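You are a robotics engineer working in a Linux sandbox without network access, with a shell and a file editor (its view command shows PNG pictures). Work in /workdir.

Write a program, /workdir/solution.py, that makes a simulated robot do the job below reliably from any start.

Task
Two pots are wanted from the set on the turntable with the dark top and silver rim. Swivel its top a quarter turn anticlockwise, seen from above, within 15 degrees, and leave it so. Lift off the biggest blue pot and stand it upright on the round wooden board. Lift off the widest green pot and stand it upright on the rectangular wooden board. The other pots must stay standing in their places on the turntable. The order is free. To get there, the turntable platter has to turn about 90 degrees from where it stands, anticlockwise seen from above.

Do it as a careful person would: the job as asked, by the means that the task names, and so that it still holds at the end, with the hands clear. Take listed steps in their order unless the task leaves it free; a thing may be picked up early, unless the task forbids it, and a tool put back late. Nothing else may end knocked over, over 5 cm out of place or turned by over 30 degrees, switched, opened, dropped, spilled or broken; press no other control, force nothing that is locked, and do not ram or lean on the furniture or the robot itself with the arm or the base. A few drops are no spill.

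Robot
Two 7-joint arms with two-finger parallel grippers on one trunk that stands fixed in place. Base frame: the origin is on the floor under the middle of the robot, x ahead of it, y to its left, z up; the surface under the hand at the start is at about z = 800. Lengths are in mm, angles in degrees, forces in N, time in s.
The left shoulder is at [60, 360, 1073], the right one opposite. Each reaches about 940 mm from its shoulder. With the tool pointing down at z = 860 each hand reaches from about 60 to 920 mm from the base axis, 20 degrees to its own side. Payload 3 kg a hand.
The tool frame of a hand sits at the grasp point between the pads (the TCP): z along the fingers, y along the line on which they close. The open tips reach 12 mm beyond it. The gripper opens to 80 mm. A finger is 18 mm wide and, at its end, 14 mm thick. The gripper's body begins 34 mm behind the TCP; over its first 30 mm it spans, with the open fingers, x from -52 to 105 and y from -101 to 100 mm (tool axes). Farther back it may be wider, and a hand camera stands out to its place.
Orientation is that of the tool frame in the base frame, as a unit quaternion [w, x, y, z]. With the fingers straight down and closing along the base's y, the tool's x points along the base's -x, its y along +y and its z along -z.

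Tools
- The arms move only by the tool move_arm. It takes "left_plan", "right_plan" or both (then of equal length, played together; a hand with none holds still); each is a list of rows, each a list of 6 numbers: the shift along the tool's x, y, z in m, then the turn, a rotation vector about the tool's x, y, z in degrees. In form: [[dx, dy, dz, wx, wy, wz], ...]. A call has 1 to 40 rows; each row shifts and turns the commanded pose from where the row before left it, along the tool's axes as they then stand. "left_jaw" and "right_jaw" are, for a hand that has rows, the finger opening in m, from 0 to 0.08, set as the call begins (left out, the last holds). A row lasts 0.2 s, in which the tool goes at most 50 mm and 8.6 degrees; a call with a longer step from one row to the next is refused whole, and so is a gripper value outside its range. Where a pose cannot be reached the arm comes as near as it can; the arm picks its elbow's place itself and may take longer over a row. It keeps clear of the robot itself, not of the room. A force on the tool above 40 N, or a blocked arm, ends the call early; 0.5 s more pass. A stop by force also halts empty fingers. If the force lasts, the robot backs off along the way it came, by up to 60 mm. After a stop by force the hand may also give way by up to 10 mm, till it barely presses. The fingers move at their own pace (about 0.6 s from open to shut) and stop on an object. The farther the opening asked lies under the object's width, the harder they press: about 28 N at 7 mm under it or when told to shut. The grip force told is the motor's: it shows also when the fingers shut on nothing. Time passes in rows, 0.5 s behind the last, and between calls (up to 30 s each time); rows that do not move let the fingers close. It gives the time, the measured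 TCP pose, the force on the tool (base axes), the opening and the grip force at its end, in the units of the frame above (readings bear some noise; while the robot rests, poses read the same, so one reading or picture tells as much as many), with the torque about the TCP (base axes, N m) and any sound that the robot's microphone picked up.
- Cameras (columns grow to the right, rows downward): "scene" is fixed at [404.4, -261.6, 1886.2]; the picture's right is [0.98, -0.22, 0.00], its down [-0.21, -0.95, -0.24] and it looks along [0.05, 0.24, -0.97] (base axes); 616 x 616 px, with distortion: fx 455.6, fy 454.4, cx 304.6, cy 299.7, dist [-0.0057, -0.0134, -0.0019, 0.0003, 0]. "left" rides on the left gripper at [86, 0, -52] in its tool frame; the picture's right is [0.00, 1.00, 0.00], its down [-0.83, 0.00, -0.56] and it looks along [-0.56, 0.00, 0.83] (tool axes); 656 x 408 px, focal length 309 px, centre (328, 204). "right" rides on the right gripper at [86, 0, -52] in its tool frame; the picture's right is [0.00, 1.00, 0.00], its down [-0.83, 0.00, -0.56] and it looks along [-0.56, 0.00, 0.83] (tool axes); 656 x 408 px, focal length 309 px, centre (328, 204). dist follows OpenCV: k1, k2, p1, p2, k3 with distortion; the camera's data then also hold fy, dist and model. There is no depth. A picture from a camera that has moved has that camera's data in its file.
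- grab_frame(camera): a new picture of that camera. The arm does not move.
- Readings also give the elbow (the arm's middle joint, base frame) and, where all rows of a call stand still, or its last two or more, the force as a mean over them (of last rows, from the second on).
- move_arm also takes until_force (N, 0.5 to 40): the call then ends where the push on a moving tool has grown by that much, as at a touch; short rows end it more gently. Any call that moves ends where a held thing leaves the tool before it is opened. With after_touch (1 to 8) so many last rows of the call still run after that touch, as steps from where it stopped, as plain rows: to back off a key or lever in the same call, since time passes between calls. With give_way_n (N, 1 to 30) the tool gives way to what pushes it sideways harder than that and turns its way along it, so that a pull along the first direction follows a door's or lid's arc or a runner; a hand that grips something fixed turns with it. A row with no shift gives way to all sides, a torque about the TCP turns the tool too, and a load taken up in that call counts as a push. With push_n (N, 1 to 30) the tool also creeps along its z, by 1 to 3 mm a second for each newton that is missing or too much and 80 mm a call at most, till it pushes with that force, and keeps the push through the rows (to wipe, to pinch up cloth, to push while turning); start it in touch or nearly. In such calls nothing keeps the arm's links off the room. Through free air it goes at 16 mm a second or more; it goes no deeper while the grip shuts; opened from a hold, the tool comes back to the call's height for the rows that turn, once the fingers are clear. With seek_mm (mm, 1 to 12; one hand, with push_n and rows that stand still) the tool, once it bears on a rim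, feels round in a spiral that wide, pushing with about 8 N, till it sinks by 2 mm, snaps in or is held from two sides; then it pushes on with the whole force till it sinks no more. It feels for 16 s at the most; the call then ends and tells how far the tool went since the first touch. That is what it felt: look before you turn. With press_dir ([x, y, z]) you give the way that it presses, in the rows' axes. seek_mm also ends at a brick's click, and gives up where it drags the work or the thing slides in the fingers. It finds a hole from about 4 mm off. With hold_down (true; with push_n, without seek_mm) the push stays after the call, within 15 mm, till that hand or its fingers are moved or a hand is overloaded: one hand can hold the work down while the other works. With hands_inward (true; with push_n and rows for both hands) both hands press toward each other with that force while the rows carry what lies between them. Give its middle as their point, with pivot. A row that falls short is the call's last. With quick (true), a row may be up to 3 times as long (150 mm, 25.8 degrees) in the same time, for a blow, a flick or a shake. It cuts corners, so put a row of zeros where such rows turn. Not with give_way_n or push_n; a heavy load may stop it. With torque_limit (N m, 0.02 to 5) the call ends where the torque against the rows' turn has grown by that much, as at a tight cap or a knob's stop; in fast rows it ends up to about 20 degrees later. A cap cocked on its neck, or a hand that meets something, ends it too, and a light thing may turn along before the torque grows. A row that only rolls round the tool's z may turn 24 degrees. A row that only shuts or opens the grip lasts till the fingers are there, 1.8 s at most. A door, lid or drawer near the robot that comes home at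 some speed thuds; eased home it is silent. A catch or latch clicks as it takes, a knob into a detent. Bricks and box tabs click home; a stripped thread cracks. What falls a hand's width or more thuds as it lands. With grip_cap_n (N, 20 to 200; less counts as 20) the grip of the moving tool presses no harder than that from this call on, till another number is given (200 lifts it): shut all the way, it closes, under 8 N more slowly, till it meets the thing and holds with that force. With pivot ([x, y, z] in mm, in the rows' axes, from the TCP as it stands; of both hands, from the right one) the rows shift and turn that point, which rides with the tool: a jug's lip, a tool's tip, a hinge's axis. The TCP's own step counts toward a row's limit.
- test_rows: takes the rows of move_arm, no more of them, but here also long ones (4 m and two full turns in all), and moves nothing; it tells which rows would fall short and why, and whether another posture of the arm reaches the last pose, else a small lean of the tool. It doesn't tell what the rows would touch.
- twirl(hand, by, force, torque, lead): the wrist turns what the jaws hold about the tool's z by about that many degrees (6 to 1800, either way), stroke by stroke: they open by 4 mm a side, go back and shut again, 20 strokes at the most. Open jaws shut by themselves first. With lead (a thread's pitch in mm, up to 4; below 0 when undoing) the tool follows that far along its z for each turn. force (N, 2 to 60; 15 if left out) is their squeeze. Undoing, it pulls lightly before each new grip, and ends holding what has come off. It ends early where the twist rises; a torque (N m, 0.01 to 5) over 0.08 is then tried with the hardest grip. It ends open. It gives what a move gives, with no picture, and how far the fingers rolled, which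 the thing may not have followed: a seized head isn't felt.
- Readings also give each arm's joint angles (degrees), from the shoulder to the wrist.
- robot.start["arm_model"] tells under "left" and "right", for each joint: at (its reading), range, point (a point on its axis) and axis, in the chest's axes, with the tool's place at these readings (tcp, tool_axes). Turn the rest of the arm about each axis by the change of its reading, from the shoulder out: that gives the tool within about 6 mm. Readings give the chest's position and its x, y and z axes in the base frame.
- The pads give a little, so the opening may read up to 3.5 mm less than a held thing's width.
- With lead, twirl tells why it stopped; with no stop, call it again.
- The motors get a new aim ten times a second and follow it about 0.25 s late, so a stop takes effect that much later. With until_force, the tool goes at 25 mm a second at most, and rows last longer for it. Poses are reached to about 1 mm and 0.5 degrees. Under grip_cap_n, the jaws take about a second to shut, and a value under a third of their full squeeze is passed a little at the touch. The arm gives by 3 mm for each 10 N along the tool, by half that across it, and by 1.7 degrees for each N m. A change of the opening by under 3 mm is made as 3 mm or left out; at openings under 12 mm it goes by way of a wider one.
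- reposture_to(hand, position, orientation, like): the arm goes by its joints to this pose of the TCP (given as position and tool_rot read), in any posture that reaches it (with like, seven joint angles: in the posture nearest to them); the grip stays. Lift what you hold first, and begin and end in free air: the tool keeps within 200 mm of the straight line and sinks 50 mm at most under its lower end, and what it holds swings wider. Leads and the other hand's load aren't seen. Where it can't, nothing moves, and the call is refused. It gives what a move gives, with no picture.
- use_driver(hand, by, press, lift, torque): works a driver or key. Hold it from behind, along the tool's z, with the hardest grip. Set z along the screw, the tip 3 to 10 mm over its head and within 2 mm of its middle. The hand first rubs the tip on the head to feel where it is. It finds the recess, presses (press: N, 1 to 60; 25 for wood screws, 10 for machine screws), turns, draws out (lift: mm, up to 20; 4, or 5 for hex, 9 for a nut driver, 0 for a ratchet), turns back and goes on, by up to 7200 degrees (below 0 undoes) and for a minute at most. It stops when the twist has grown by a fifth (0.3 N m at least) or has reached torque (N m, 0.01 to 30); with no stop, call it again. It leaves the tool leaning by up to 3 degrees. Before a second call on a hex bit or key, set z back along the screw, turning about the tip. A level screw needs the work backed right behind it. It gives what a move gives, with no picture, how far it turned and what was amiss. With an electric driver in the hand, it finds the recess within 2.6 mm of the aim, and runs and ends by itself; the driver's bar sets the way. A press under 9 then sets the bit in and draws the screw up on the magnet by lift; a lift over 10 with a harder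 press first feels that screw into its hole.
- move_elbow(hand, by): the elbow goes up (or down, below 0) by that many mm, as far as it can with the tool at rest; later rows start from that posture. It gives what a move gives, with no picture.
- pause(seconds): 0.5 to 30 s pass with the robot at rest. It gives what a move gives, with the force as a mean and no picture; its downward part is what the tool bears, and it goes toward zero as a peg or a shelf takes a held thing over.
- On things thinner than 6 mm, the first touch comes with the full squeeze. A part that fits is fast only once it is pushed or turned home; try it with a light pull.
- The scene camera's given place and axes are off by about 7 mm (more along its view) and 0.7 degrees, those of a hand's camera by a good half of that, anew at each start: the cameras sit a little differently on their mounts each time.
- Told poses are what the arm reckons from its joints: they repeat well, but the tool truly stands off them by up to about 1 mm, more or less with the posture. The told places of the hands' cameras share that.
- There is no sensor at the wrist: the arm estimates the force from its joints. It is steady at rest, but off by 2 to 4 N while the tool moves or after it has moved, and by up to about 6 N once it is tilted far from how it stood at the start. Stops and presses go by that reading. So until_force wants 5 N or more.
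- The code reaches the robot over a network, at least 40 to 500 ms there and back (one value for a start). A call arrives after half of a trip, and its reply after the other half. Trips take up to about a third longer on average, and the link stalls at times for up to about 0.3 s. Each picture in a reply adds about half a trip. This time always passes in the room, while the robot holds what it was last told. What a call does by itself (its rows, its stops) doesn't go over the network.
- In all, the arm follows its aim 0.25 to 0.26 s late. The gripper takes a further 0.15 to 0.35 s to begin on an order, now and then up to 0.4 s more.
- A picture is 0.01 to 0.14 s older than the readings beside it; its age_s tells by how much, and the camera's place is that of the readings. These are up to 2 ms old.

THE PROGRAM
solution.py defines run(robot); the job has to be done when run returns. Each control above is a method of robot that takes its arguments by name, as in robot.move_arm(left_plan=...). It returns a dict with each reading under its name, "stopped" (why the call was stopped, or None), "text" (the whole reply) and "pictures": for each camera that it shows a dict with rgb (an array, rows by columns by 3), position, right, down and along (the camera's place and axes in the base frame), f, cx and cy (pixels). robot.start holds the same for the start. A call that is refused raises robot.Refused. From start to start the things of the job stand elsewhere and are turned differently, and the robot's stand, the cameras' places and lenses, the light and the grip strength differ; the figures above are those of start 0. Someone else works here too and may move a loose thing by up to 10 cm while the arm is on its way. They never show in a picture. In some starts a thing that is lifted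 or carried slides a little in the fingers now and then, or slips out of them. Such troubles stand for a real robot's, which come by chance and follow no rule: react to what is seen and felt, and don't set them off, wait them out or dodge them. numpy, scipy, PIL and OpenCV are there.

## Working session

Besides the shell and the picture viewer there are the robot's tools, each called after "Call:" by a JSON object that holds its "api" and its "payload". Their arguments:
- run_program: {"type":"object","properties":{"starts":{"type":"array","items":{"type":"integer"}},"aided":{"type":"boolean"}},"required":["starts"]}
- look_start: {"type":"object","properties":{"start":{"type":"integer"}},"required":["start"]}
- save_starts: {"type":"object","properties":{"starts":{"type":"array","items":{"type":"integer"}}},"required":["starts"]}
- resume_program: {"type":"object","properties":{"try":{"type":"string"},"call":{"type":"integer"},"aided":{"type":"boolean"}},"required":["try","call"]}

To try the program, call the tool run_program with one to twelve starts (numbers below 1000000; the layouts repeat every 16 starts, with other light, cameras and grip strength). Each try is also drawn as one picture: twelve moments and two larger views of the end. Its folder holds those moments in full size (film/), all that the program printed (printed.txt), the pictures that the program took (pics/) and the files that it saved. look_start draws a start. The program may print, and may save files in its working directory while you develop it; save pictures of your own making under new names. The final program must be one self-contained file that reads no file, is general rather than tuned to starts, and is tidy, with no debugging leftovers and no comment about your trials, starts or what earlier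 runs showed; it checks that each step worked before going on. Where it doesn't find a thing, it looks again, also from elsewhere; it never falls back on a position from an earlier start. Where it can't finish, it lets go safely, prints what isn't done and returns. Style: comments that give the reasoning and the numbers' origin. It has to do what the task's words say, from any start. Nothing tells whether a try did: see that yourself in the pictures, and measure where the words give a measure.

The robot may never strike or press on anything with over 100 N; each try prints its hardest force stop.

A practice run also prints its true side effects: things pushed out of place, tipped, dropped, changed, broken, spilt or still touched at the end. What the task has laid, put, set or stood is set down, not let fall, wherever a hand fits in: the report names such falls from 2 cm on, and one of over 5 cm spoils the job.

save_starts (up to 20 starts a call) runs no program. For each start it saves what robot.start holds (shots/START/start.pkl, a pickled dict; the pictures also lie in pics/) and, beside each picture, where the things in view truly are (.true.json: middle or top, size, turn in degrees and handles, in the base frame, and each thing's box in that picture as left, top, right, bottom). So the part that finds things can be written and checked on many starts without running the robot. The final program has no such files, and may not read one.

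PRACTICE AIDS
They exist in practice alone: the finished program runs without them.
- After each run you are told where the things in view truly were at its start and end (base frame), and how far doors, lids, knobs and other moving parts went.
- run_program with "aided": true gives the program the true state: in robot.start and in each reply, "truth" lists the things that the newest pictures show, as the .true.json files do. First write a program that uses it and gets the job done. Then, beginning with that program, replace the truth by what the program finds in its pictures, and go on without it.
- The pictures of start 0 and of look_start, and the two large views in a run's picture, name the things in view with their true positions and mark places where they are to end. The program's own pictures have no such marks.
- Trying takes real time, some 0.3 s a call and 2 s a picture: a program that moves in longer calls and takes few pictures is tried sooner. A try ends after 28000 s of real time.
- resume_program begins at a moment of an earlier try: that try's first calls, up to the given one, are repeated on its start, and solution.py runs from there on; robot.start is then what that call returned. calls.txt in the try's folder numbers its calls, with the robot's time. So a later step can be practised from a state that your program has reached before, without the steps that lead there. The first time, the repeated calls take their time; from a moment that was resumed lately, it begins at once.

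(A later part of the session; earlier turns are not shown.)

Call:
{"api": "run_program", "payload": {"starts": [60400,755169,610489,530574,764262,236559,830876,323213,929767,308120,345354,376500]}}

```text
start 60400: the program ran to its end; ended at 189 s after 102 calls; force stops 0; side effects: none; picture: runs/020_start60400/film.png
truly, at the start (base frame, mm): turntable platter middle [880.0, 0.0, 919.0], turned to -0.0 degrees (shut 0.0, open 90.0); large round pot middle [907.0, 104.0, 952.0], turned -98.0 degrees; wooden bat middle [352.0, -175.0, 804.0], turned 102.0 degrees; wide round pot middle [953.0, 33.0, 952.0], turned -98.0 degrees; clay board top [349.0, 169.0, 812.0], turned -106.0 degrees; small round pot middle [799.0, -74.0, 946.0], turned -98.0 degrees; rolling pin middle [535.0, -340.0, 828.0], turned -90.0 degrees; drill direction selector middle [618.0, 404.0, 932.0], slid to 4.0 (shut -4.0, open 4.0); drill clutch ring middle [663.0, 408.0, 958.0], turned to 320.4 degrees (shut 0.0, open 320.0); cut-out clay disc middle [650.0, -310.0, 809.0], turned -90.0 degrees; small round pot middle [818.0, -23.0, 946.0], turned -98.0 degrees; cut-out clay disc middle [630.0, -330.0, 809.0], turned -90.0 degrees; scrap dish middle [650.0, -330.0, 818.0], turned -90.0 degrees; cut-out clay disc middle [670.0, -330.0, 809.0], turned -90.0 degrees; slant-mouthed pot middle [858.0, -69.0, 943.0], turned -98.0 degrees; cut-out clay disc middle [650.0, -350.0, 809.0], turned -90.0 degrees
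truly, at the end (base frame, mm): turntable platter middle [880.0, 0.0, 919.0], turned to 95.0 degrees (shut 0.0, open 90.0); large round pot middle [353.0, -176.0, 835.0], turned 36.0 degrees; wooden bat middle [352.0, -175.0, 804.0], turned 102.0 degrees; wide round pot middle [348.0, 166.0, 839.0], turned -114.0 degrees; clay board top [349.0, 169.0, 812.0], turned -106.0 degrees; water bowl middle [370.0, 680.0, 831.0], turned -90.0 degrees; wheel speed dial middle [520.0, 622.0, 854.0], turned to 0.0 degrees (shut 0.0, open 240.0)
truly, parts that move: turntable platter turns from 0 (shut) to 90 (open) degrees: -0 at the start, -0.1 to 96.3 on the way, 95 at the end; drill direction selector slides from -4 (shut) to 4 (open) mm: 4 at the start, 4 to 4 on the way, 4 at the end; drill clutch ring turns from 0 (shut) to 320 (open) degrees: 320.4 at the start, 320.4 to 320.4 on the way, 320.4 at the end; wheel speed dial turns from 0 (shut) to 240 (open) degrees: 0 at the start, 0 to 0 on the way, 0 at the end; drill chuck with its bit turns from 0 (shut) to 90 (open) degrees: 0 at the start, 0 to 0 on the way, 0 at the end
The biggest blue pot stands on the round board.
The widest green pot stands on the rectangular board.
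The turntable has turned by 96 degrees.

start 755169: the program ran to its end; ended at 201 s after 107 calls; force stops 0; side effects: none; picture: runs/020_start755169/film.png
truly, at the start (base frame, mm): turntable platter middle [830.0, -50.0, 919.0], turned to -0.0 degrees (shut 0.0, open 90.0); large round pot middle [857.0, 54.0, 952.0], turned -98.0 degrees; wooden bat middle [299.0, -235.0, 804.0], turned 90.0 degrees; wide round pot middle [903.0, -17.0, 952.0], turned -98.0 degrees; clay board top [268.0, 222.0, 812.0], turned 88.0 degrees; drill chuck with its bit middle [650.0, 365.0, 958.0], turned to 0.0 degrees (shut 0.0, open 90.0); drill clutch ring middle [613.0, 358.0, 958.0], turned to 320.4 degrees (shut 0.0, open 320.0); drill direction selector middle [568.0, 354.0, 932.0], slid to 4.0 (shut -4.0, open 4.0); drill trigger middle [587.0, 354.0, 915.0], slid to -0.0 (shut 0.0, open 8.0); cordless drill middle [558.0, 349.0, 893.0], turned 10.0 degrees; small round pot middle [814.0, -4.0, 946.0], turned -98.0 degrees; wooden rib middle [530.0, 172.0, 803.0], turned -20.0 degrees; rolling pin middle [485.0, -390.0, 828.0], turned -90.0 degrees; small round pot middle [768.0, -73.0, 946.0], turned -98.0 degrees; small round pot middle [749.0, -124.0, 946.0], turned -98.0 degrees; cut-out clay disc middle [600.0, -360.0, 809.0], turned -90.0 degrees
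truly, at the end (base frame, mm): turntable platter middle [830.0, -50.0, 919.0], turned to 91.8 degrees (shut 0.0, open 90.0); large round pot middle [308.0, -243.0, 835.0], turned -24.0 degrees; wooden bat middle [299.0, -235.0, 804.0], turned 90.0 degrees; wide round pot middle [272.0, 217.0, 839.0], turned 19.0 degrees; clay board top [268.0, 222.0, 812.0], turned 88.0 degrees; wheel speed dial middle [470.0, 572.0, 854.0], turned to 0.0 degrees (shut 0.0, open 240.0); water bowl middle [320.0, 630.0, 831.0], turned -90.0 degrees
truly, parts that move: turntable platter turns from 0 (shut) to 90 (open) degrees: -0 at the start, -0.1 to 92.4 on the way, 91.8 at the end; drill chuck with its bit turns from 0 (shut) to 90 (open) degrees: 0 at the start, 0 to 0 on the way, 0 at the end; drill clutch ring turns from 0 (shut) to 320 (open) degrees: 320.4 at the start, 320.4 to 320.4 on the way, 320.4 at the end; drill direction selector slides from -4 (shut) to 4 (open) mm: 4 at the start, 4 to 4 on the way, 4 at the end; drill trigger slides from 0 (shut) to 8 (open) mm: -0 at the start, -0 to -0 on the way, -0 at the end; wheel speed dial turns from 0 (shut) to 240 (open) degrees: 0 at the start, 0 to 0 on the way, 0 at the end; wheel direction switch slides from 0 (shut) to 12 (open) mm: -0 at the start, -0 to -0 on the way, -0 at the end
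The biggest blue pot stands on the round board.
The widest green pot stands on the rectangular board.
The turntable has turned by 94 degrees.

start 610489: the program ran to its end; ended at 197 s after 105 calls; force stops 0; side effects: none; picture: runs/020_start610489/film.png
truly, at the start (base frame, mm): turntable platter middle [830.0, -50.0, 919.0], turned to -0.0 degrees (shut 0.0, open 90.0); large round pot middle [857.0, 54.0, 952.0], turned -98.0 degrees; wooden bat middle [314.0, -177.0, 804.0], turned 176.0 degrees; wide round pot middle [903.0, -17.0, 952.0], turned -98.0 degrees; clay board top [311.0, 263.0, 812.0], turned -158.0 degrees; drill clutch ring middle [613.0, 359.0, 958.0], turned to 320.4 degrees (shut 0.0, open 320.0); drill direction selector middle [568.0, 355.0, 932.0], slid to 4.0 (shut -4.0, open 4.0); drill chuck with its bit middle [650.0, 365.0, 958.0], turned to 0.0 degrees (shut 0.0, open 90.0); drill trigger middle [587.0, 354.0, 915.0], slid to -0.0 (shut 0.0, open 8.0); cordless drill middle [558.0, 349.0, 893.0], turned 10.0 degrees; wooden rib middle [530.0, 173.0, 803.0], turned -20.0 degrees; small round pot middle [749.0, -124.0, 946.0], turned -98.0 degrees; small round pot middle [814.0, -4.0, 946.0], turned -98.0 degrees; small round pot middle [768.0, -72.0, 946.0], turned -98.0 degrees; rolling pin middle [485.0, -390.0, 828.0], turned -90.0 degrees; cut-out clay disc middle [600.0, -360.0, 809.0], turned -90.0 degrees
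truly, at the end (base frame, mm): turntable platter middle [830.0, -50.0, 919.0], turned to 92.8 degrees (shut 0.0, open 90.0); large round pot middle [317.0, -179.0, 835.0], turned -16.0 degrees; wooden bat middle [314.0, -177.0, 804.0], turned 176.0 degrees; wide round pot middle [313.0, 256.0, 839.0], turned 11.0 degrees; clay board top [311.0, 263.0, 812.0], turned -158.0 degrees; wheel speed dial middle [470.0, 572.0, 854.0], turned to 0.0 degrees (shut 0.0, open 240.0); water bowl middle [320.0, 630.0, 831.0], turned -90.0 degrees
truly, parts that move: turntable platter turns from 0 (shut) to 90 (open) degrees: -0 at the start, -0 to 93.4 on the way, 92.8 at the end; drill clutch ring turns from 0 (shut) to 320 (open) degrees: 320.4 at the start, 320.4 to 320.4 on the way, 320.4 at the end; drill direction selector slides from -4 (shut) to 4 (open) mm: 4 at the start, 4 to 4 on the way, 4 at the end; drill chuck with its bit turns from 0 (shut) to 90 (open) degrees: 0 at the start, 0 to 0 on the way, 0 at the end; drill trigger slides from 0 (shut) to 8 (open) mm: -0 at the start, -0 to -0 on the way, -0 at the end; wheel speed dial turns from 0 (shut) to 240 (open) degrees: 0 at the start, 0 to 0 on the way, 0 at the end; wheel direction switch slides from 0 (shut) to 12 (open) mm: -0 at the start, -0 to -0 on the way, -0 at the end
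The biggest blue pot stands on the round board.
The widest green pot stands on the rectangular board.
The turntable has turned by 94 degrees.

start 530574: the program ran to its end; ended at 191 s after 105 calls; force stops 0; side effects: none; picture: runs/020_start530574/film.png
truly, at the start (base frame, mm): turntable platter middle [880.0, 0.0, 919.0], turned to -0.0 degrees (shut 0.0, open 90.0); large round pot middle [907.0, 104.0, 952.0], turned -98.0 degrees; wooden bat middle [380.0, -130.0, 804.0], turned -90.0 degrees; wide round pot middle [953.0, 33.0, 952.0], turned -98.0 degrees; clay board top [359.0, 213.0, 812.0], turned -52.0 degrees; drill direction selector middle [618.0, 405.0, 932.0], slid to 4.0 (shut -4.0, open 4.0); drill clutch ring middle [663.0, 409.0, 958.0], turned to 320.4 degrees (shut 0.0, open 320.0); wooden rib middle [580.0, 223.0, 803.0], turned -20.0 degrees; cordless drill middle [608.0, 399.0, 893.0], turned 10.0 degrees; clay board middle [359.0, 213.0, 806.0], turned -50.0 degrees; small round pot middle [799.0, -74.0, 946.0], turned -98.0 degrees; drill chuck with its bit middle [700.0, 415.0, 958.0], turned to 0.0 degrees (shut 0.0, open 90.0); small round pot middle [818.0, -22.0, 946.0], turned -98.0 degrees; slant-mouthed pot middle [858.0, -69.0, 943.0], turned -98.0 degrees; cut-out clay disc middle [650.0, -310.0, 809.0], turned -90.0 degrees; scrap dish middle [650.0, -330.0, 818.0], turned -90.0 degrees
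truly, at the end (base frame, mm): turntable platter middle [880.0, 0.0, 919.0], turned to 87.7 degrees (shut 0.0, open 90.0); large round pot middle [380.0, -127.0, 835.0], turned -105.0 degrees; wooden bat middle [380.0, -130.0, 804.0], turned -90.0 degrees; wide round pot middle [358.0, 210.0, 839.0], turned -127.0 degrees; clay board top [359.0, 213.0, 812.0], turned -52.0 degrees; water bowl middle [370.0, 680.0, 831.0], turned -90.0 degrees; wheel speed dial middle [520.0, 622.0, 854.0], turned to 0.0 degrees (shut 0.0, open 240.0)
truly, parts that move: turntable platter turns from 0 (shut) to 90 (open) degrees: -0 at the start, -0 to 89.2 on the way, 87.7 at the end; drill direction selector slides from -4 (shut) to 4 (open) mm: 4 at the start, 4 to 4 on the way, 4 at the end; drill clutch ring turns from 0 (shut) to 320 (open) degrees: 320.4 at the start, 320.4 to 320.4 on the way, 320.4 at the end; drill chuck with its bit turns from 0 (shut) to 90 (open) degrees: 0 at the start, 0 to 0 on the way, 0 at the end; wheel speed dial turns from 0 (shut) to 240 (open) degrees: 0 at the start, 0 to 0 on the way, 0 at the end; drill trigger slides from 0 (shut) to 8 (open) mm: -0 at the start, -0 to -0 on the way, -0 at the end
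The biggest blue pot stands on the round board.
The widest green pot stands on the rectangular board.
The turntable has turned by 88 degrees.

start 764262: the program ran to its end; ended at 203 s after 103 calls; force stops 0; side effects: none; picture: runs/020_start764262/film.png
truly, at the start (base frame, mm): turntable platter middle [830.0, 0.0, 919.0], turned to -0.0 degrees (shut 0.0, open 90.0); large round pot middle [917.0, 97.0, 952.0], turned -88.0 degrees; wooden bat middle [330.0, -130.0, 804.0], turned -90.0 degrees; wide round pot middle [920.0, -16.0, 952.0], turned 84.0 degrees; clay board top [321.0, 214.0, 812.0], turned 113.0 degrees; drill clutch ring middle [613.0, 409.0, 958.0], turned to 320.4 degrees (shut 0.0, open 320.0); drill chuck with its bit middle [650.0, 415.0, 958.0], turned to 0.0 degrees (shut 0.0, open 90.0); small round pot middle [749.0, -74.0, 946.0], turned -98.0 degrees; drill direction selector middle [568.0, 405.0, 932.0], slid to 4.0 (shut -4.0, open 4.0); small round pot middle [768.0, -22.0, 946.0], turned -98.0 degrees; cordless drill middle [558.0, 399.0, 893.0], turned 10.0 degrees; slant-mouthed pot middle [808.0, -69.0, 943.0], turned -98.0 degrees; wooden rib middle [530.0, 223.0, 803.0], turned -20.0 degrees; small round pot middle [814.0, 46.0, 946.0], turned -98.0 degrees; rolling pin middle [485.0, -340.0, 828.0], turned -90.0 degrees; cut-out clay disc middle [600.0, -310.0, 809.0], turned -90.0 degrees
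truly, at the end (base frame, mm): turntable platter middle [830.0, 0.0, 919.0], turned to 86.4 degrees (shut 0.0, open 90.0); large round pot middle [329.0, -129.0, 835.0], turned -40.0 degrees; wooden bat middle [330.0, -130.0, 804.0], turned -90.0 degrees; wide round pot middle [330.0, 216.0, 839.0], turned 46.0 degrees; clay board top [321.0, 214.0, 812.0], turned 113.0 degrees; wheel speed dial middle [470.0, 622.0, 854.0], turned to 0.0 degrees (shut 0.0, open 240.0); water bowl middle [320.0, 680.0, 831.0], turned -90.0 degrees; drill clutch ring middle [613.0, 409.0, 958.0], turned to 320.4 degrees (shut 0.0, open 320.0)
truly, parts that move: turntable platter turns from 0 (shut) to 90 (open) degrees: -0 at the start, -0 to 89.4 on the way, 86.4 at the end; drill clutch ring turns from 0 (shut) to 320 (open) degrees: 320.4 at the start, 320.4 to 320.4 on the way, 320.4 at the end; drill chuck with its bit turns from 0 (shut) to 90 (open) degrees: 0 at the start, 0 to 0 on the way, 0 at the end; drill direction selector slides from -4 (shut) to 4 (open) mm: 4 at the start, 4 to 4 on the way, 4 at the end; wheel speed dial turns from 0 (shut) to 240 (open) degrees: 0 at the start, 0 to 0 on the way, 0 at the end; drill trigger slides from 0 (shut) to 8 (open) mm: -0 at the start, -0 to -0 on the way, -0 at the end
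The biggest blue pot stands on the round board.
The widest green pot stands on the rectangular board.
The turntable has turned by 86 degrees.

start 236559: the program ran to its end; ended at 190 s after 102 calls; force stops 0; side effects: none; picture: runs/020_start236559/film.png
truly, at the start (base frame, mm): turntable platter middle [930.0, -100.0, 919.0], turned to -0.0 degrees (shut 0.0, open 90.0); large round pot middle [957.0, 4.0, 952.0], turned -98.0 degrees; wooden bat middle [405.0, -362.0, 804.0], turned -7.0 degrees; wide round pot middle [1003.0, -67.0, 952.0], turned -98.0 degrees; clay board top [388.0, 219.0, 812.0], turned 80.0 degrees; drill clutch ring middle [713.0, 309.0, 958.0], turned to 320.4 degrees (shut 0.0, open 320.0); cordless drill middle [658.0, 299.0, 893.0], turned 10.0 degrees; drill chuck with its bit middle [750.0, 315.0, 958.0], turned to 0.0 degrees (shut 0.0, open 90.0); wooden rib middle [630.0, 123.0, 803.0], turned -20.0 degrees; clay board middle [388.0, 219.0, 806.0], turned 82.0 degrees; rolling pin middle [585.0, -440.0, 828.0], turned -90.0 degrees
truly, at the end (base frame, mm): turntable platter middle [930.0, -100.0, 919.0], turned to 95.3 degrees (shut 0.0, open 90.0); large round pot middle [400.0, -361.0, 835.0], turned 101.0 degrees; wooden bat middle [405.0, -362.0, 804.0], turned -7.0 degrees; wide round pot middle [393.0, 230.0, 839.0], turned 20.0 degrees; clay board top [388.0, 219.0, 812.0], turned 80.0 degrees; water bowl middle [420.0, 580.0, 831.0], turned -90.0 degrees
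truly, parts that move: turntable platter turns from 0 (shut) to 90 (open) degrees: -0 at the start, -0 to 95.3 on the way, 95.3 at the end; drill clutch ring turns from 0 (shut) to 320 (open) degrees: 320.4 at the start, 320.4 to 320.4 on the way, 320.4 at the end; drill chuck with its bit turns from 0 (shut) to 90 (open) degrees: 0 at the start, 0 to 0 on the way, 0 at the end; wheel speed dial turns from 0 (shut) to 240 (open) degrees: 0 at the start, 0 to 0 on the way, 0 at the end; drill direction selector slides from -4 (shut) to 4 (open) mm: 4 at the start, 4 to 4 on the way, 4 at the end; drill trigger slides from 0 (shut) to 8 (open) mm: -0 at the start, -0 to -0 on the way, -0 at the end
The biggest blue pot stands on the round board.
The widest green pot stands on the rectangular board.
The turntable has turned by 96 degrees.

start 830876: the program ran to its end; ended at 252 s after 105 calls; force stops 0; side effects: none; picture: runs/020_start830876/film.png
truly, at the start (base frame, mm): turntable platter middle [830.0, 50.0, 919.0], turned to -0.0 degrees (shut 0.0, open 90.0); large round pot middle [857.0, 154.0, 952.0], turned -98.0 degrees; wooden bat middle [313.0, -102.0, 804.0], turned -9.0 degrees; wide round pot middle [931.0, -13.0, 952.0], turned -2.0 degrees; clay board top [334.0, 338.0, 812.0], turned 66.0 degrees; small round pot middle [749.0, -24.0, 946.0], turned -98.0 degrees; drill clutch ring middle [613.0, 458.0, 958.0], turned to 320.4 degrees (shut 0.0, open 320.0); drill chuck with its bit middle [650.0, 465.0, 958.0], turned to 0.0 degrees (shut 0.0, open 90.0); drill direction selector middle [568.0, 454.0, 932.0], slid to 4.0 (shut -4.0, open 4.0); small round pot middle [768.0, 27.0, 946.0], turned -98.0 degrees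; slant-mouthed pot middle [808.0, -19.0, 943.0], turned -98.0 degrees; cordless drill middle [558.0, 449.0, 893.0], turned 10.0 degrees; small round pot middle [814.0, 96.0, 946.0], turned -98.0 degrees; cut-out clay disc middle [600.0, -260.0, 809.0], turned -90.0 degrees; scrap dish middle [600.0, -280.0, 818.0], turned -90.0 degrees; cut-out clay disc middle [620.0, -280.0, 809.0], turned -90.0 degrees
truly, at the end (base frame, mm): turntable platter middle [830.0, 50.0, 919.0], turned to 92.1 degrees (shut 0.0, open 90.0); large round pot middle [310.0, -102.0, 835.0], turned -47.0 degrees; wooden bat middle [313.0, -102.0, 804.0], turned -9.0 degrees; wide round pot middle [330.0, 336.0, 839.0], turned -57.0 degrees; clay board top [334.0, 338.0, 812.0], turned 66.0 degrees; water spray bottle trigger middle [429.0, -901.0, 980.0], turned to -0.0 degrees (shut 0.0, open 20.0); wheel speed dial middle [470.0, 672.0, 854.0], turned to 0.0 degrees (shut 0.0, open 240.0); drill clutch ring middle [613.0, 458.0, 958.0], turned to 320.4 degrees (shut 0.0, open 320.0); water bowl middle [320.0, 730.0, 831.0], turned -90.0 degrees
truly, parts that move: turntable platter turns from 0 (shut) to 90 (open) degrees: -0 at the start, -0.1 to 93.1 on the way, 92.1 at the end; drill clutch ring turns from 0 (shut) to 320 (open) degrees: 320.4 at the start, 320.4 to 320.4 on the way, 320.4 at the end; drill chuck with its bit turns from 0 (shut) to 90 (open) degrees: 0 at the start, 0 to 0 on the way, 0 at the end; drill direction selector slides from -4 (shut) to 4 (open) mm: 4 at the start, 4 to 4 on the way, 4 at the end; wheel speed dial turns from 0 (shut) to 240 (open) degrees: 0 at the start, 0 to 0 on the way, 0 at the end; drill trigger slides from 0 (shut) to 8 (open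) mm: -0 at the start, -0 to -0 on the way, -0 at the end; water spray bottle trigger turns from 0 (shut) to 20 (open) degrees: -0 at the start, -0 to -0 on the way, -0 at the end
The biggest blue pot stands on the round board.
The widest green pot stands on the rectangular board.
The turntable has turned by 92 degrees.

start 323213: the program ran to its end; ended at 212 s after 104 calls; force stops 0; side effects: none; picture: runs/020_start323213/film.png
truly, at the start (base frame, mm): turntable platter middle [830.0, -100.0, 919.0], turned to -0.0 degrees (shut 0.0, open 90.0); large round pot middle [857.0, 4.0, 952.0], turned -98.0 degrees; wooden bat middle [313.0, -138.0, 804.0], turned 93.0 degrees; wide round pot middle [934.0, -150.0, 952.0], turned 168.0 degrees; clay board top [313.0, 207.0, 812.0], turned -48.0 degrees; drill clutch ring middle [613.0, 308.0, 958.0], turned to 320.4 degrees (shut 0.0, open 320.0); drill chuck with its bit middle [650.0, 315.0, 958.0], turned to 0.0 degrees (shut 0.0, open 90.0); drill direction selector middle [568.0, 304.0, 932.0], slid to 4.0 (shut -4.0, open 4.0); cordless drill middle [558.0, 299.0, 893.0], turned 10.0 degrees; small round pot middle [749.0, -174.0, 946.0], turned -98.0 degrees; small round pot middle [768.0, -123.0, 946.0], turned -98.0 degrees; slant-mouthed pot middle [808.0, -169.0, 943.0], turned -98.0 degrees; wooden rib middle [530.0, 122.0, 803.0], turned -20.0 degrees; cut-out clay disc middle [600.0, -410.0, 809.0], turned -90.0 degrees; scrap dish middle [600.0, -430.0, 818.0], turned -90.0 degrees; cut-out clay disc middle [580.0, -430.0, 809.0], turned -90.0 degrees
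truly, at the end (base frame, mm): turntable platter middle [830.0, -100.0, 919.0], turned to 95.9 degrees (shut 0.0, open 90.0); large round pot middle [316.0, -139.0, 835.0], turned -40.0 degrees; wooden bat middle [313.0, -138.0, 804.0], turned 93.0 degrees; wide round pot middle [310.0, 206.0, 839.0], turned -69.0 degrees; clay board top [313.0, 207.0, 812.0], turned -48.0 degrees; water bowl middle [320.0, 580.0, 831.0], turned -90.0 degrees; wheel speed dial middle [470.0, 522.0, 854.0], turned to 0.0 degrees (shut 0.0, open 240.0); wheel direction switch middle [471.0, 688.0, 850.0], slid to -0.0 (shut 0.0, open 12.0); wheel power switch middle [471.0, 725.0, 850.0], slid to -0.0 (shut 0.0, open 12.0)
truly, parts that move: turntable platter turns from 0 (shut) to 90 (open) degrees: -0 at the start, -0 to 96.3 on the way, 95.9 at the end; drill clutch ring turns from 0 (shut) to 320 (open) degrees: 320.4 at the start, 320.4 to 320.4 on the way, 320.4 at the end; drill chuck with its bit turns from 0 (shut) to 90 (open) degrees: 0 at the start, 0 to 0 on the way, 0 at the end; drill direction selector slides from -4 (shut) to 4 (open) mm: 4 at the start, 4 to 4 on the way, 4 at the end; wheel speed dial turns from 0 (shut) to 240 (open) degrees: 0 at the start, 0 to 0 on the way, 0 at the end; wheel direction switch slides from 0 (shut) to 12 (open) mm: -0 at the start, -0 to -0 on the way, -0 at the end; wheel power switch slides from 0 (shut) to 12 (open) mm: -0 at the start, -0 to -0 on the way, -0 at the end; drill trigger slides from 0 (shut) to 8 (open) mm: -0 at the start, -0 to -0 on the way, -0 at the end
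The biggest blue pot stands on the round board.
The widest green pot stands on the rectangular board.
The turntable has turned by 97 degrees.

start 929767: the program ran to its end; ended at 206 s after 101 calls; force stops 0; side effects: none; picture: runs/020_start929767/film.png
truly, at the start (base frame, mm): turntable platter middle [880.0, 50.0, 919.0], turned to -0.0 degrees (shut 0.0, open 90.0); large round pot middle [907.0, 154.0, 952.0], turned -98.0 degrees; wooden bat middle [364.0, 41.0, 804.0], turned 109.0 degrees; wide round pot middle [953.0, 83.0, 952.0], turned -98.0 degrees; small round pot middle [799.0, -24.0, 946.0], turned -98.0 degrees; drill clutch ring middle [663.0, 458.0, 958.0], turned to 320.4 degrees (shut 0.0, open 320.0); cordless drill middle [608.0, 449.0, 893.0], turned 10.0 degrees; small round pot middle [818.0, 27.0, 946.0], turned -98.0 degrees; drill chuck with its bit middle [700.0, 465.0, 958.0], turned to 0.0 degrees (shut 0.0, open 90.0); slant-mouthed pot middle [858.0, -19.0, 943.0], turned -98.0 degrees; clay board middle [378.0, 433.0, 806.0], turned 172.0 degrees; wooden rib middle [580.0, 272.0, 803.0], turned -20.0 degrees; cut-out clay disc middle [650.0, -260.0, 809.0], turned -90.0 degrees; small round pot middle [864.0, 96.0, 946.0], turned -98.0 degrees; scrap dish middle [650.0, -280.0, 818.0], turned -90.0 degrees; cut-out clay disc middle [630.0, -280.0, 809.0], turned -90.0 degrees
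truly, at the end (base frame, mm): turntable platter middle [880.0, 50.0, 919.0], turned to 90.0 degrees (shut 0.0, open 90.0); large round pot middle [365.0, 44.0, 835.0], turned -11.0 degrees; wooden bat middle [364.0, 41.0, 804.0], turned 109.0 degrees; wide round pot middle [374.0, 431.0, 839.0], turned -150.0 degrees; clay board top [378.0, 433.0, 812.0], turned 170.0 degrees; water spray bottle trigger middle [479.0, -901.0, 980.0], turned to -0.0 degrees (shut 0.0, open 20.0); wheel speed dial middle [520.0, 672.0, 854.0], turned to 0.0 degrees (shut 0.0, open 240.0); water bowl middle [370.0, 730.0, 831.0], turned -90.0 degrees
truly, parts that move: turntable platter turns from 0 (shut) to 90 (open) degrees: -0 at the start, -0 to 90.4 on the way, 90 at the end; drill clutch ring turns from 0 (shut) to 320 (open) degrees: 320.4 at the start, 320.4 to 320.4 on the way, 320.4 at the end; drill chuck with its bit turns from 0 (shut) to 90 (open) degrees: 0 at the start, 0 to 0 on the way, 0 at the end; wheel speed dial turns from 0 (shut) to 240 (open) degrees: 0 at the start, 0 to 0 on the way, 0 at the end; drill direction selector slides from -4 (shut) to 4 (open) mm: 4 at the start, 4 to 4 on the way, 4 at the end; water spray bottle trigger turns from 0 (shut) to 20 (open) degrees: -0 at the start, -0 to -0 on the way, -0 at the end
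The biggest blue pot stands on the round board.
The widest green pot stands on the rectangular board.
The turntable has turned by 90 degrees.

start 308120: the program ran to its end; ended at 200 s after 101 calls; force stops 0; side effects: none; picture: runs/020_start308120/film.png
truly, at the start (base frame, mm): turntable platter middle [830.0, 0.0, 919.0], turned to -0.0 degrees (shut 0.0, open 90.0); large round pot middle [857.0, 104.0, 952.0], turned -98.0 degrees; wooden bat middle [324.0, -16.0, 804.0], turned 11.0 degrees; wide round pot middle [929.0, -7.0, 952.0], turned 172.0 degrees; clay board top [312.0, 305.0, 812.0], turned -18.0 degrees; drill clutch ring middle [613.0, 409.0, 958.0], turned to 320.4 degrees (shut 0.0, open 320.0); drill chuck with its bit middle [650.0, 415.0, 958.0], turned to 0.0 degrees (shut 0.0, open 90.0); cordless drill middle [558.0, 399.0, 893.0], turned 10.0 degrees; small round pot middle [749.0, -74.0, 946.0], turned -98.0 degrees; slant-mouthed pot middle [808.0, -69.0, 943.0], turned -98.0 degrees; small round pot middle [768.0, -22.0, 946.0], turned -98.0 degrees; cut-out clay disc middle [600.0, -310.0, 809.0], turned -90.0 degrees; scrap dish middle [600.0, -330.0, 818.0], turned -90.0 degrees; cut-out clay disc middle [620.0, -330.0, 809.0], turned -90.0 degrees; cut-out clay disc middle [580.0, -330.0, 809.0], turned -90.0 degrees; cut-out clay disc middle [600.0, -350.0, 809.0], turned -90.0 degrees
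truly, at the end (base frame, mm): turntable platter middle [830.0, 0.0, 919.0], turned to 94.0 degrees (shut 0.0, open 90.0); large round pot middle [324.0, -12.0, 835.0], turned -37.0 degrees; wooden bat middle [324.0, -16.0, 804.0], turned 11.0 degrees; wide round pot middle [311.0, 307.0, 839.0], turned -68.0 degrees; clay board top [312.0, 305.0, 812.0], turned -18.0 degrees; wheel speed dial middle [470.0, 622.0, 854.0], turned to 0.0 degrees (shut 0.0, open 240.0); water bowl middle [320.0, 680.0, 831.0], turned -90.0 degrees; drill clutch ring middle [613.0, 409.0, 958.0], turned to 320.4 degrees (shut 0.0, open 320.0)
truly, parts that move: turntable platter turns from 0 (shut) to 90 (open) degrees: -0 at the start, -0 to 94.9 on the way, 94 at the end; drill clutch ring turns from 0 (shut) to 320 (open) degrees: 320.4 at the start, 320.4 to 320.4 on the way, 320.4 at the end; drill chuck with its bit turns from 0 (shut) to 90 (open) degrees: 0 at the start, 0 to 0 on the way, 0 at the end; wheel speed dial turns from 0 (shut) to 240 (open) degrees: 0 at the start, 0 to 0 on the way, 0 at the end; drill direction selector slides from -4 (shut) to 4 (open) mm: 4 at the start, 4 to 4 on the way, 4 at the end; drill trigger slides from 0 (shut) to 8 (open) mm: -0 at the start, -0 to -0 on the way, -0 at the end
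The biggest blue pot stands on the round board.
The widest green pot stands on the rectangular board.
The turntable has turned by 94 degrees.

start 345354: the program ran to its end; ended at 232 s after 115 calls; force stops 0; side effects: none; picture: runs/020_start345354/film.png
truly, at the start (base frame, mm): turntable platter middle [830.0, 0.0, 919.0], turned to -0.0 degrees (shut 0.0, open 90.0); large round pot middle [857.0, 104.0, 952.0], turned -98.0 degrees; wooden bat middle [312.0, -208.0, 804.0], turned -177.0 degrees; wide round pot middle [936.0, -16.0, 952.0], turned 117.0 degrees; clay board top [360.0, 203.0, 812.0], turned 98.0 degrees; drill clutch ring middle [613.0, 409.0, 958.0], turned to 320.4 degrees (shut 0.0, open 320.0); drill chuck with its bit middle [650.0, 415.0, 958.0], turned to 0.0 degrees (shut 0.0, open 90.0); small round pot middle [749.0, -74.0, 946.0], turned -98.0 degrees; cordless drill middle [558.0, 399.0, 893.0], turned 10.0 degrees; small round pot middle [768.0, -22.0, 946.0], turned -98.0 degrees; slant-mouthed pot middle [808.0, -69.0, 943.0], turned -98.0 degrees; wooden rib middle [530.0, 223.0, 803.0], turned -20.0 degrees; small round pot middle [814.0, 46.0, 946.0], turned -98.0 degrees; cut-out clay disc middle [600.0, -310.0, 809.0], turned -90.0 degrees; scrap dish middle [600.0, -330.0, 818.0], turned -90.0 degrees; cut-out clay disc middle [620.0, -330.0, 809.0], turned -90.0 degrees
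truly, at the end (base frame, mm): turntable platter middle [830.0, 0.0, 919.0], turned to 92.4 degrees (shut 0.0, open 90.0); large round pot middle [311.0, -212.0, 835.0], turned -46.0 degrees; wooden bat middle [312.0, -208.0, 804.0], turned -177.0 degrees; wide round pot middle [363.0, 199.0, 839.0], turned 93.0 degrees; clay board top [360.0, 203.0, 812.0], turned 98.0 degrees; wheel speed dial middle [470.0, 622.0, 854.0], turned to 0.0 degrees (shut 0.0, open 240.0); water bowl middle [320.0, 680.0, 831.0], turned -90.0 degrees; drill clutch ring middle [613.0, 409.0, 958.0], turned to 320.4 degrees (shut 0.0, open 320.0)
truly, parts that move: turntable platter turns from 0 (shut) to 90 (open) degrees: -0 at the start, -0 to 98.1 on the way, 92.4 at the end; drill clutch ring turns from 0 (shut) to 320 (open) degrees: 320.4 at the start, 320.4 to 320.4 on the way, 320.4 at the end; drill chuck with its bit turns from 0 (shut) to 90 (open) degrees: 0 at the start, 0 to 0 on the way, 0 at the end; wheel speed dial turns from 0 (shut) to 240 (open) degrees: 0 at the start, 0 to 0 on the way, 0 at the end; drill direction selector slides from -4 (shut) to 4 (open) mm: 4 at the start, 4 to 4 on the way, 4 at the end; drill trigger slides from 0 (shut) to 8 (open) mm: -0 at the start, -0 to -0 on the way, -0 at the end
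The biggest blue pot stands on the round board.
The widest green pot stands on the rectangular board.
The turntable has turned by 93 degrees.

start 376500: the program ran to its end; ended at 203 s after 107 calls; force stops 0; side effects: none; picture: runs/020_start376500/film.png
truly, at the start (base frame, mm): turntable platter middle [830.0, 0.0, 919.0], turned to -0.0 degrees (shut 0.0, open 90.0); large round pot middle [857.0, 104.0, 952.0], turned -98.0 degrees; wooden bat middle [307.0, -239.0, 804.0], turned 1.0 degrees; wide round pot middle [903.0, 33.0, 952.0], turned -98.0 degrees; clay board top [289.0, 154.0, 812.0], turned 90.0 degrees; drill clutch ring middle [613.0, 409.0, 958.0], turned to 320.4 degrees (shut 0.0, open 320.0); drill direction selector middle [568.0, 405.0, 932.0], slid to 4.0 (shut -4.0, open 4.0); drill trigger middle [587.0, 404.0, 915.0], slid to -0.0 (shut 0.0, open 8.0); wooden rib middle [530.0, 223.0, 803.0], turned -20.0 degrees; drill chuck with its bit middle [650.0, 415.0, 958.0], turned to 0.0 degrees (shut 0.0, open 90.0); cordless drill middle [558.0, 399.0, 893.0], turned 10.0 degrees; small round pot middle [749.0, -74.0, 946.0], turned -98.0 degrees; small round pot middle [768.0, -22.0, 946.0], turned -98.0 degrees; small round pot middle [814.0, 46.0, 946.0], turned -98.0 degrees; scrap dish middle [600.0, -330.0, 818.0], turned -90.0 degrees; cut-out clay disc middle [620.0, -330.0, 809.0], turned -90.0 degrees
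truly, at the end (base frame, mm): turntable platter middle [830.0, 0.0, 919.0], turned to 96.6 degrees (shut 0.0, open 90.0); large round pot middle [304.0, -234.0, 835.0], turned -33.0 degrees; wooden bat middle [307.0, -239.0, 804.0], turned 1.0 degrees; wide round pot middle [296.0, 149.0, 839.0], turned 19.0 degrees; clay board top [289.0, 154.0, 812.0], turned 90.0 degrees; wheel speed dial middle [470.0, 622.0, 854.0], turned to 0.0 degrees (shut 0.0, open 240.0); water bowl middle [320.0, 680.0, 831.0], turned -90.0 degrees; drill clutch ring middle [613.0, 409.0, 958.0], turned to 320.4 degrees (shut 0.0, open 320.0)
truly, parts that move: turntable platter turns from 0 (shut) to 90 (open) degrees: -0 at the start, -0 to 96.8 on the way, 96.6 at the end; drill clutch ring turns from 0 (shut) to 320 (open) degrees: 320.4 at the start, 320.4 to 320.4 on the way, 320.4 at the end; drill direction selector slides from -4 (shut) to 4 (open) mm: 4 at the start, 4 to 4 on the way, 4 at the end; drill trigger slides from 0 (shut) to 8 (open) mm: -0 at the start, -0 to -0 on the way, -0 at the end; drill chuck with its bit turns from 0 (shut) to 90 (open) degrees: 0 at the start, 0 to 0 on the way, 0 at the end; wheel speed dial turns from 0 (shut) to 240 (open) degrees: 0 at the start, 0 to 0 on the way, 0 at the end
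The biggest blue pot stands on the round board.
The widest green pot stands on the rectangular board.
The turntable has turned by 96 degrees.
```

View /workdir/runs/020_start345354/film.png

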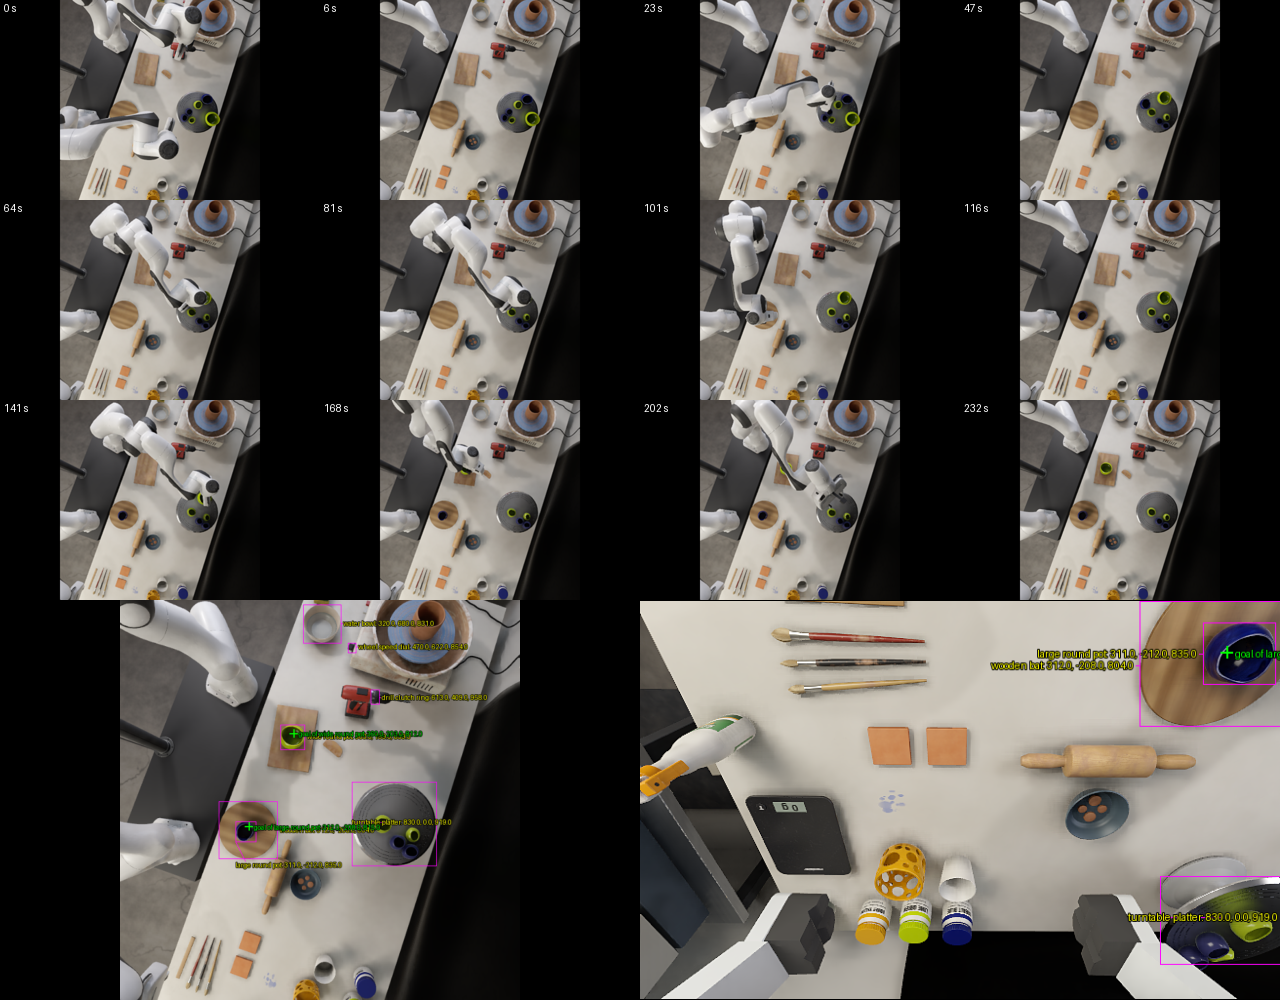

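```bash
cd /workdir; cmp solution.py runs/020_start345354/solution.py && echo same; grep -n -i -E "truth|pickle|open\(|debug|trial|start [0-9]" solution.py
```

```text
same
```

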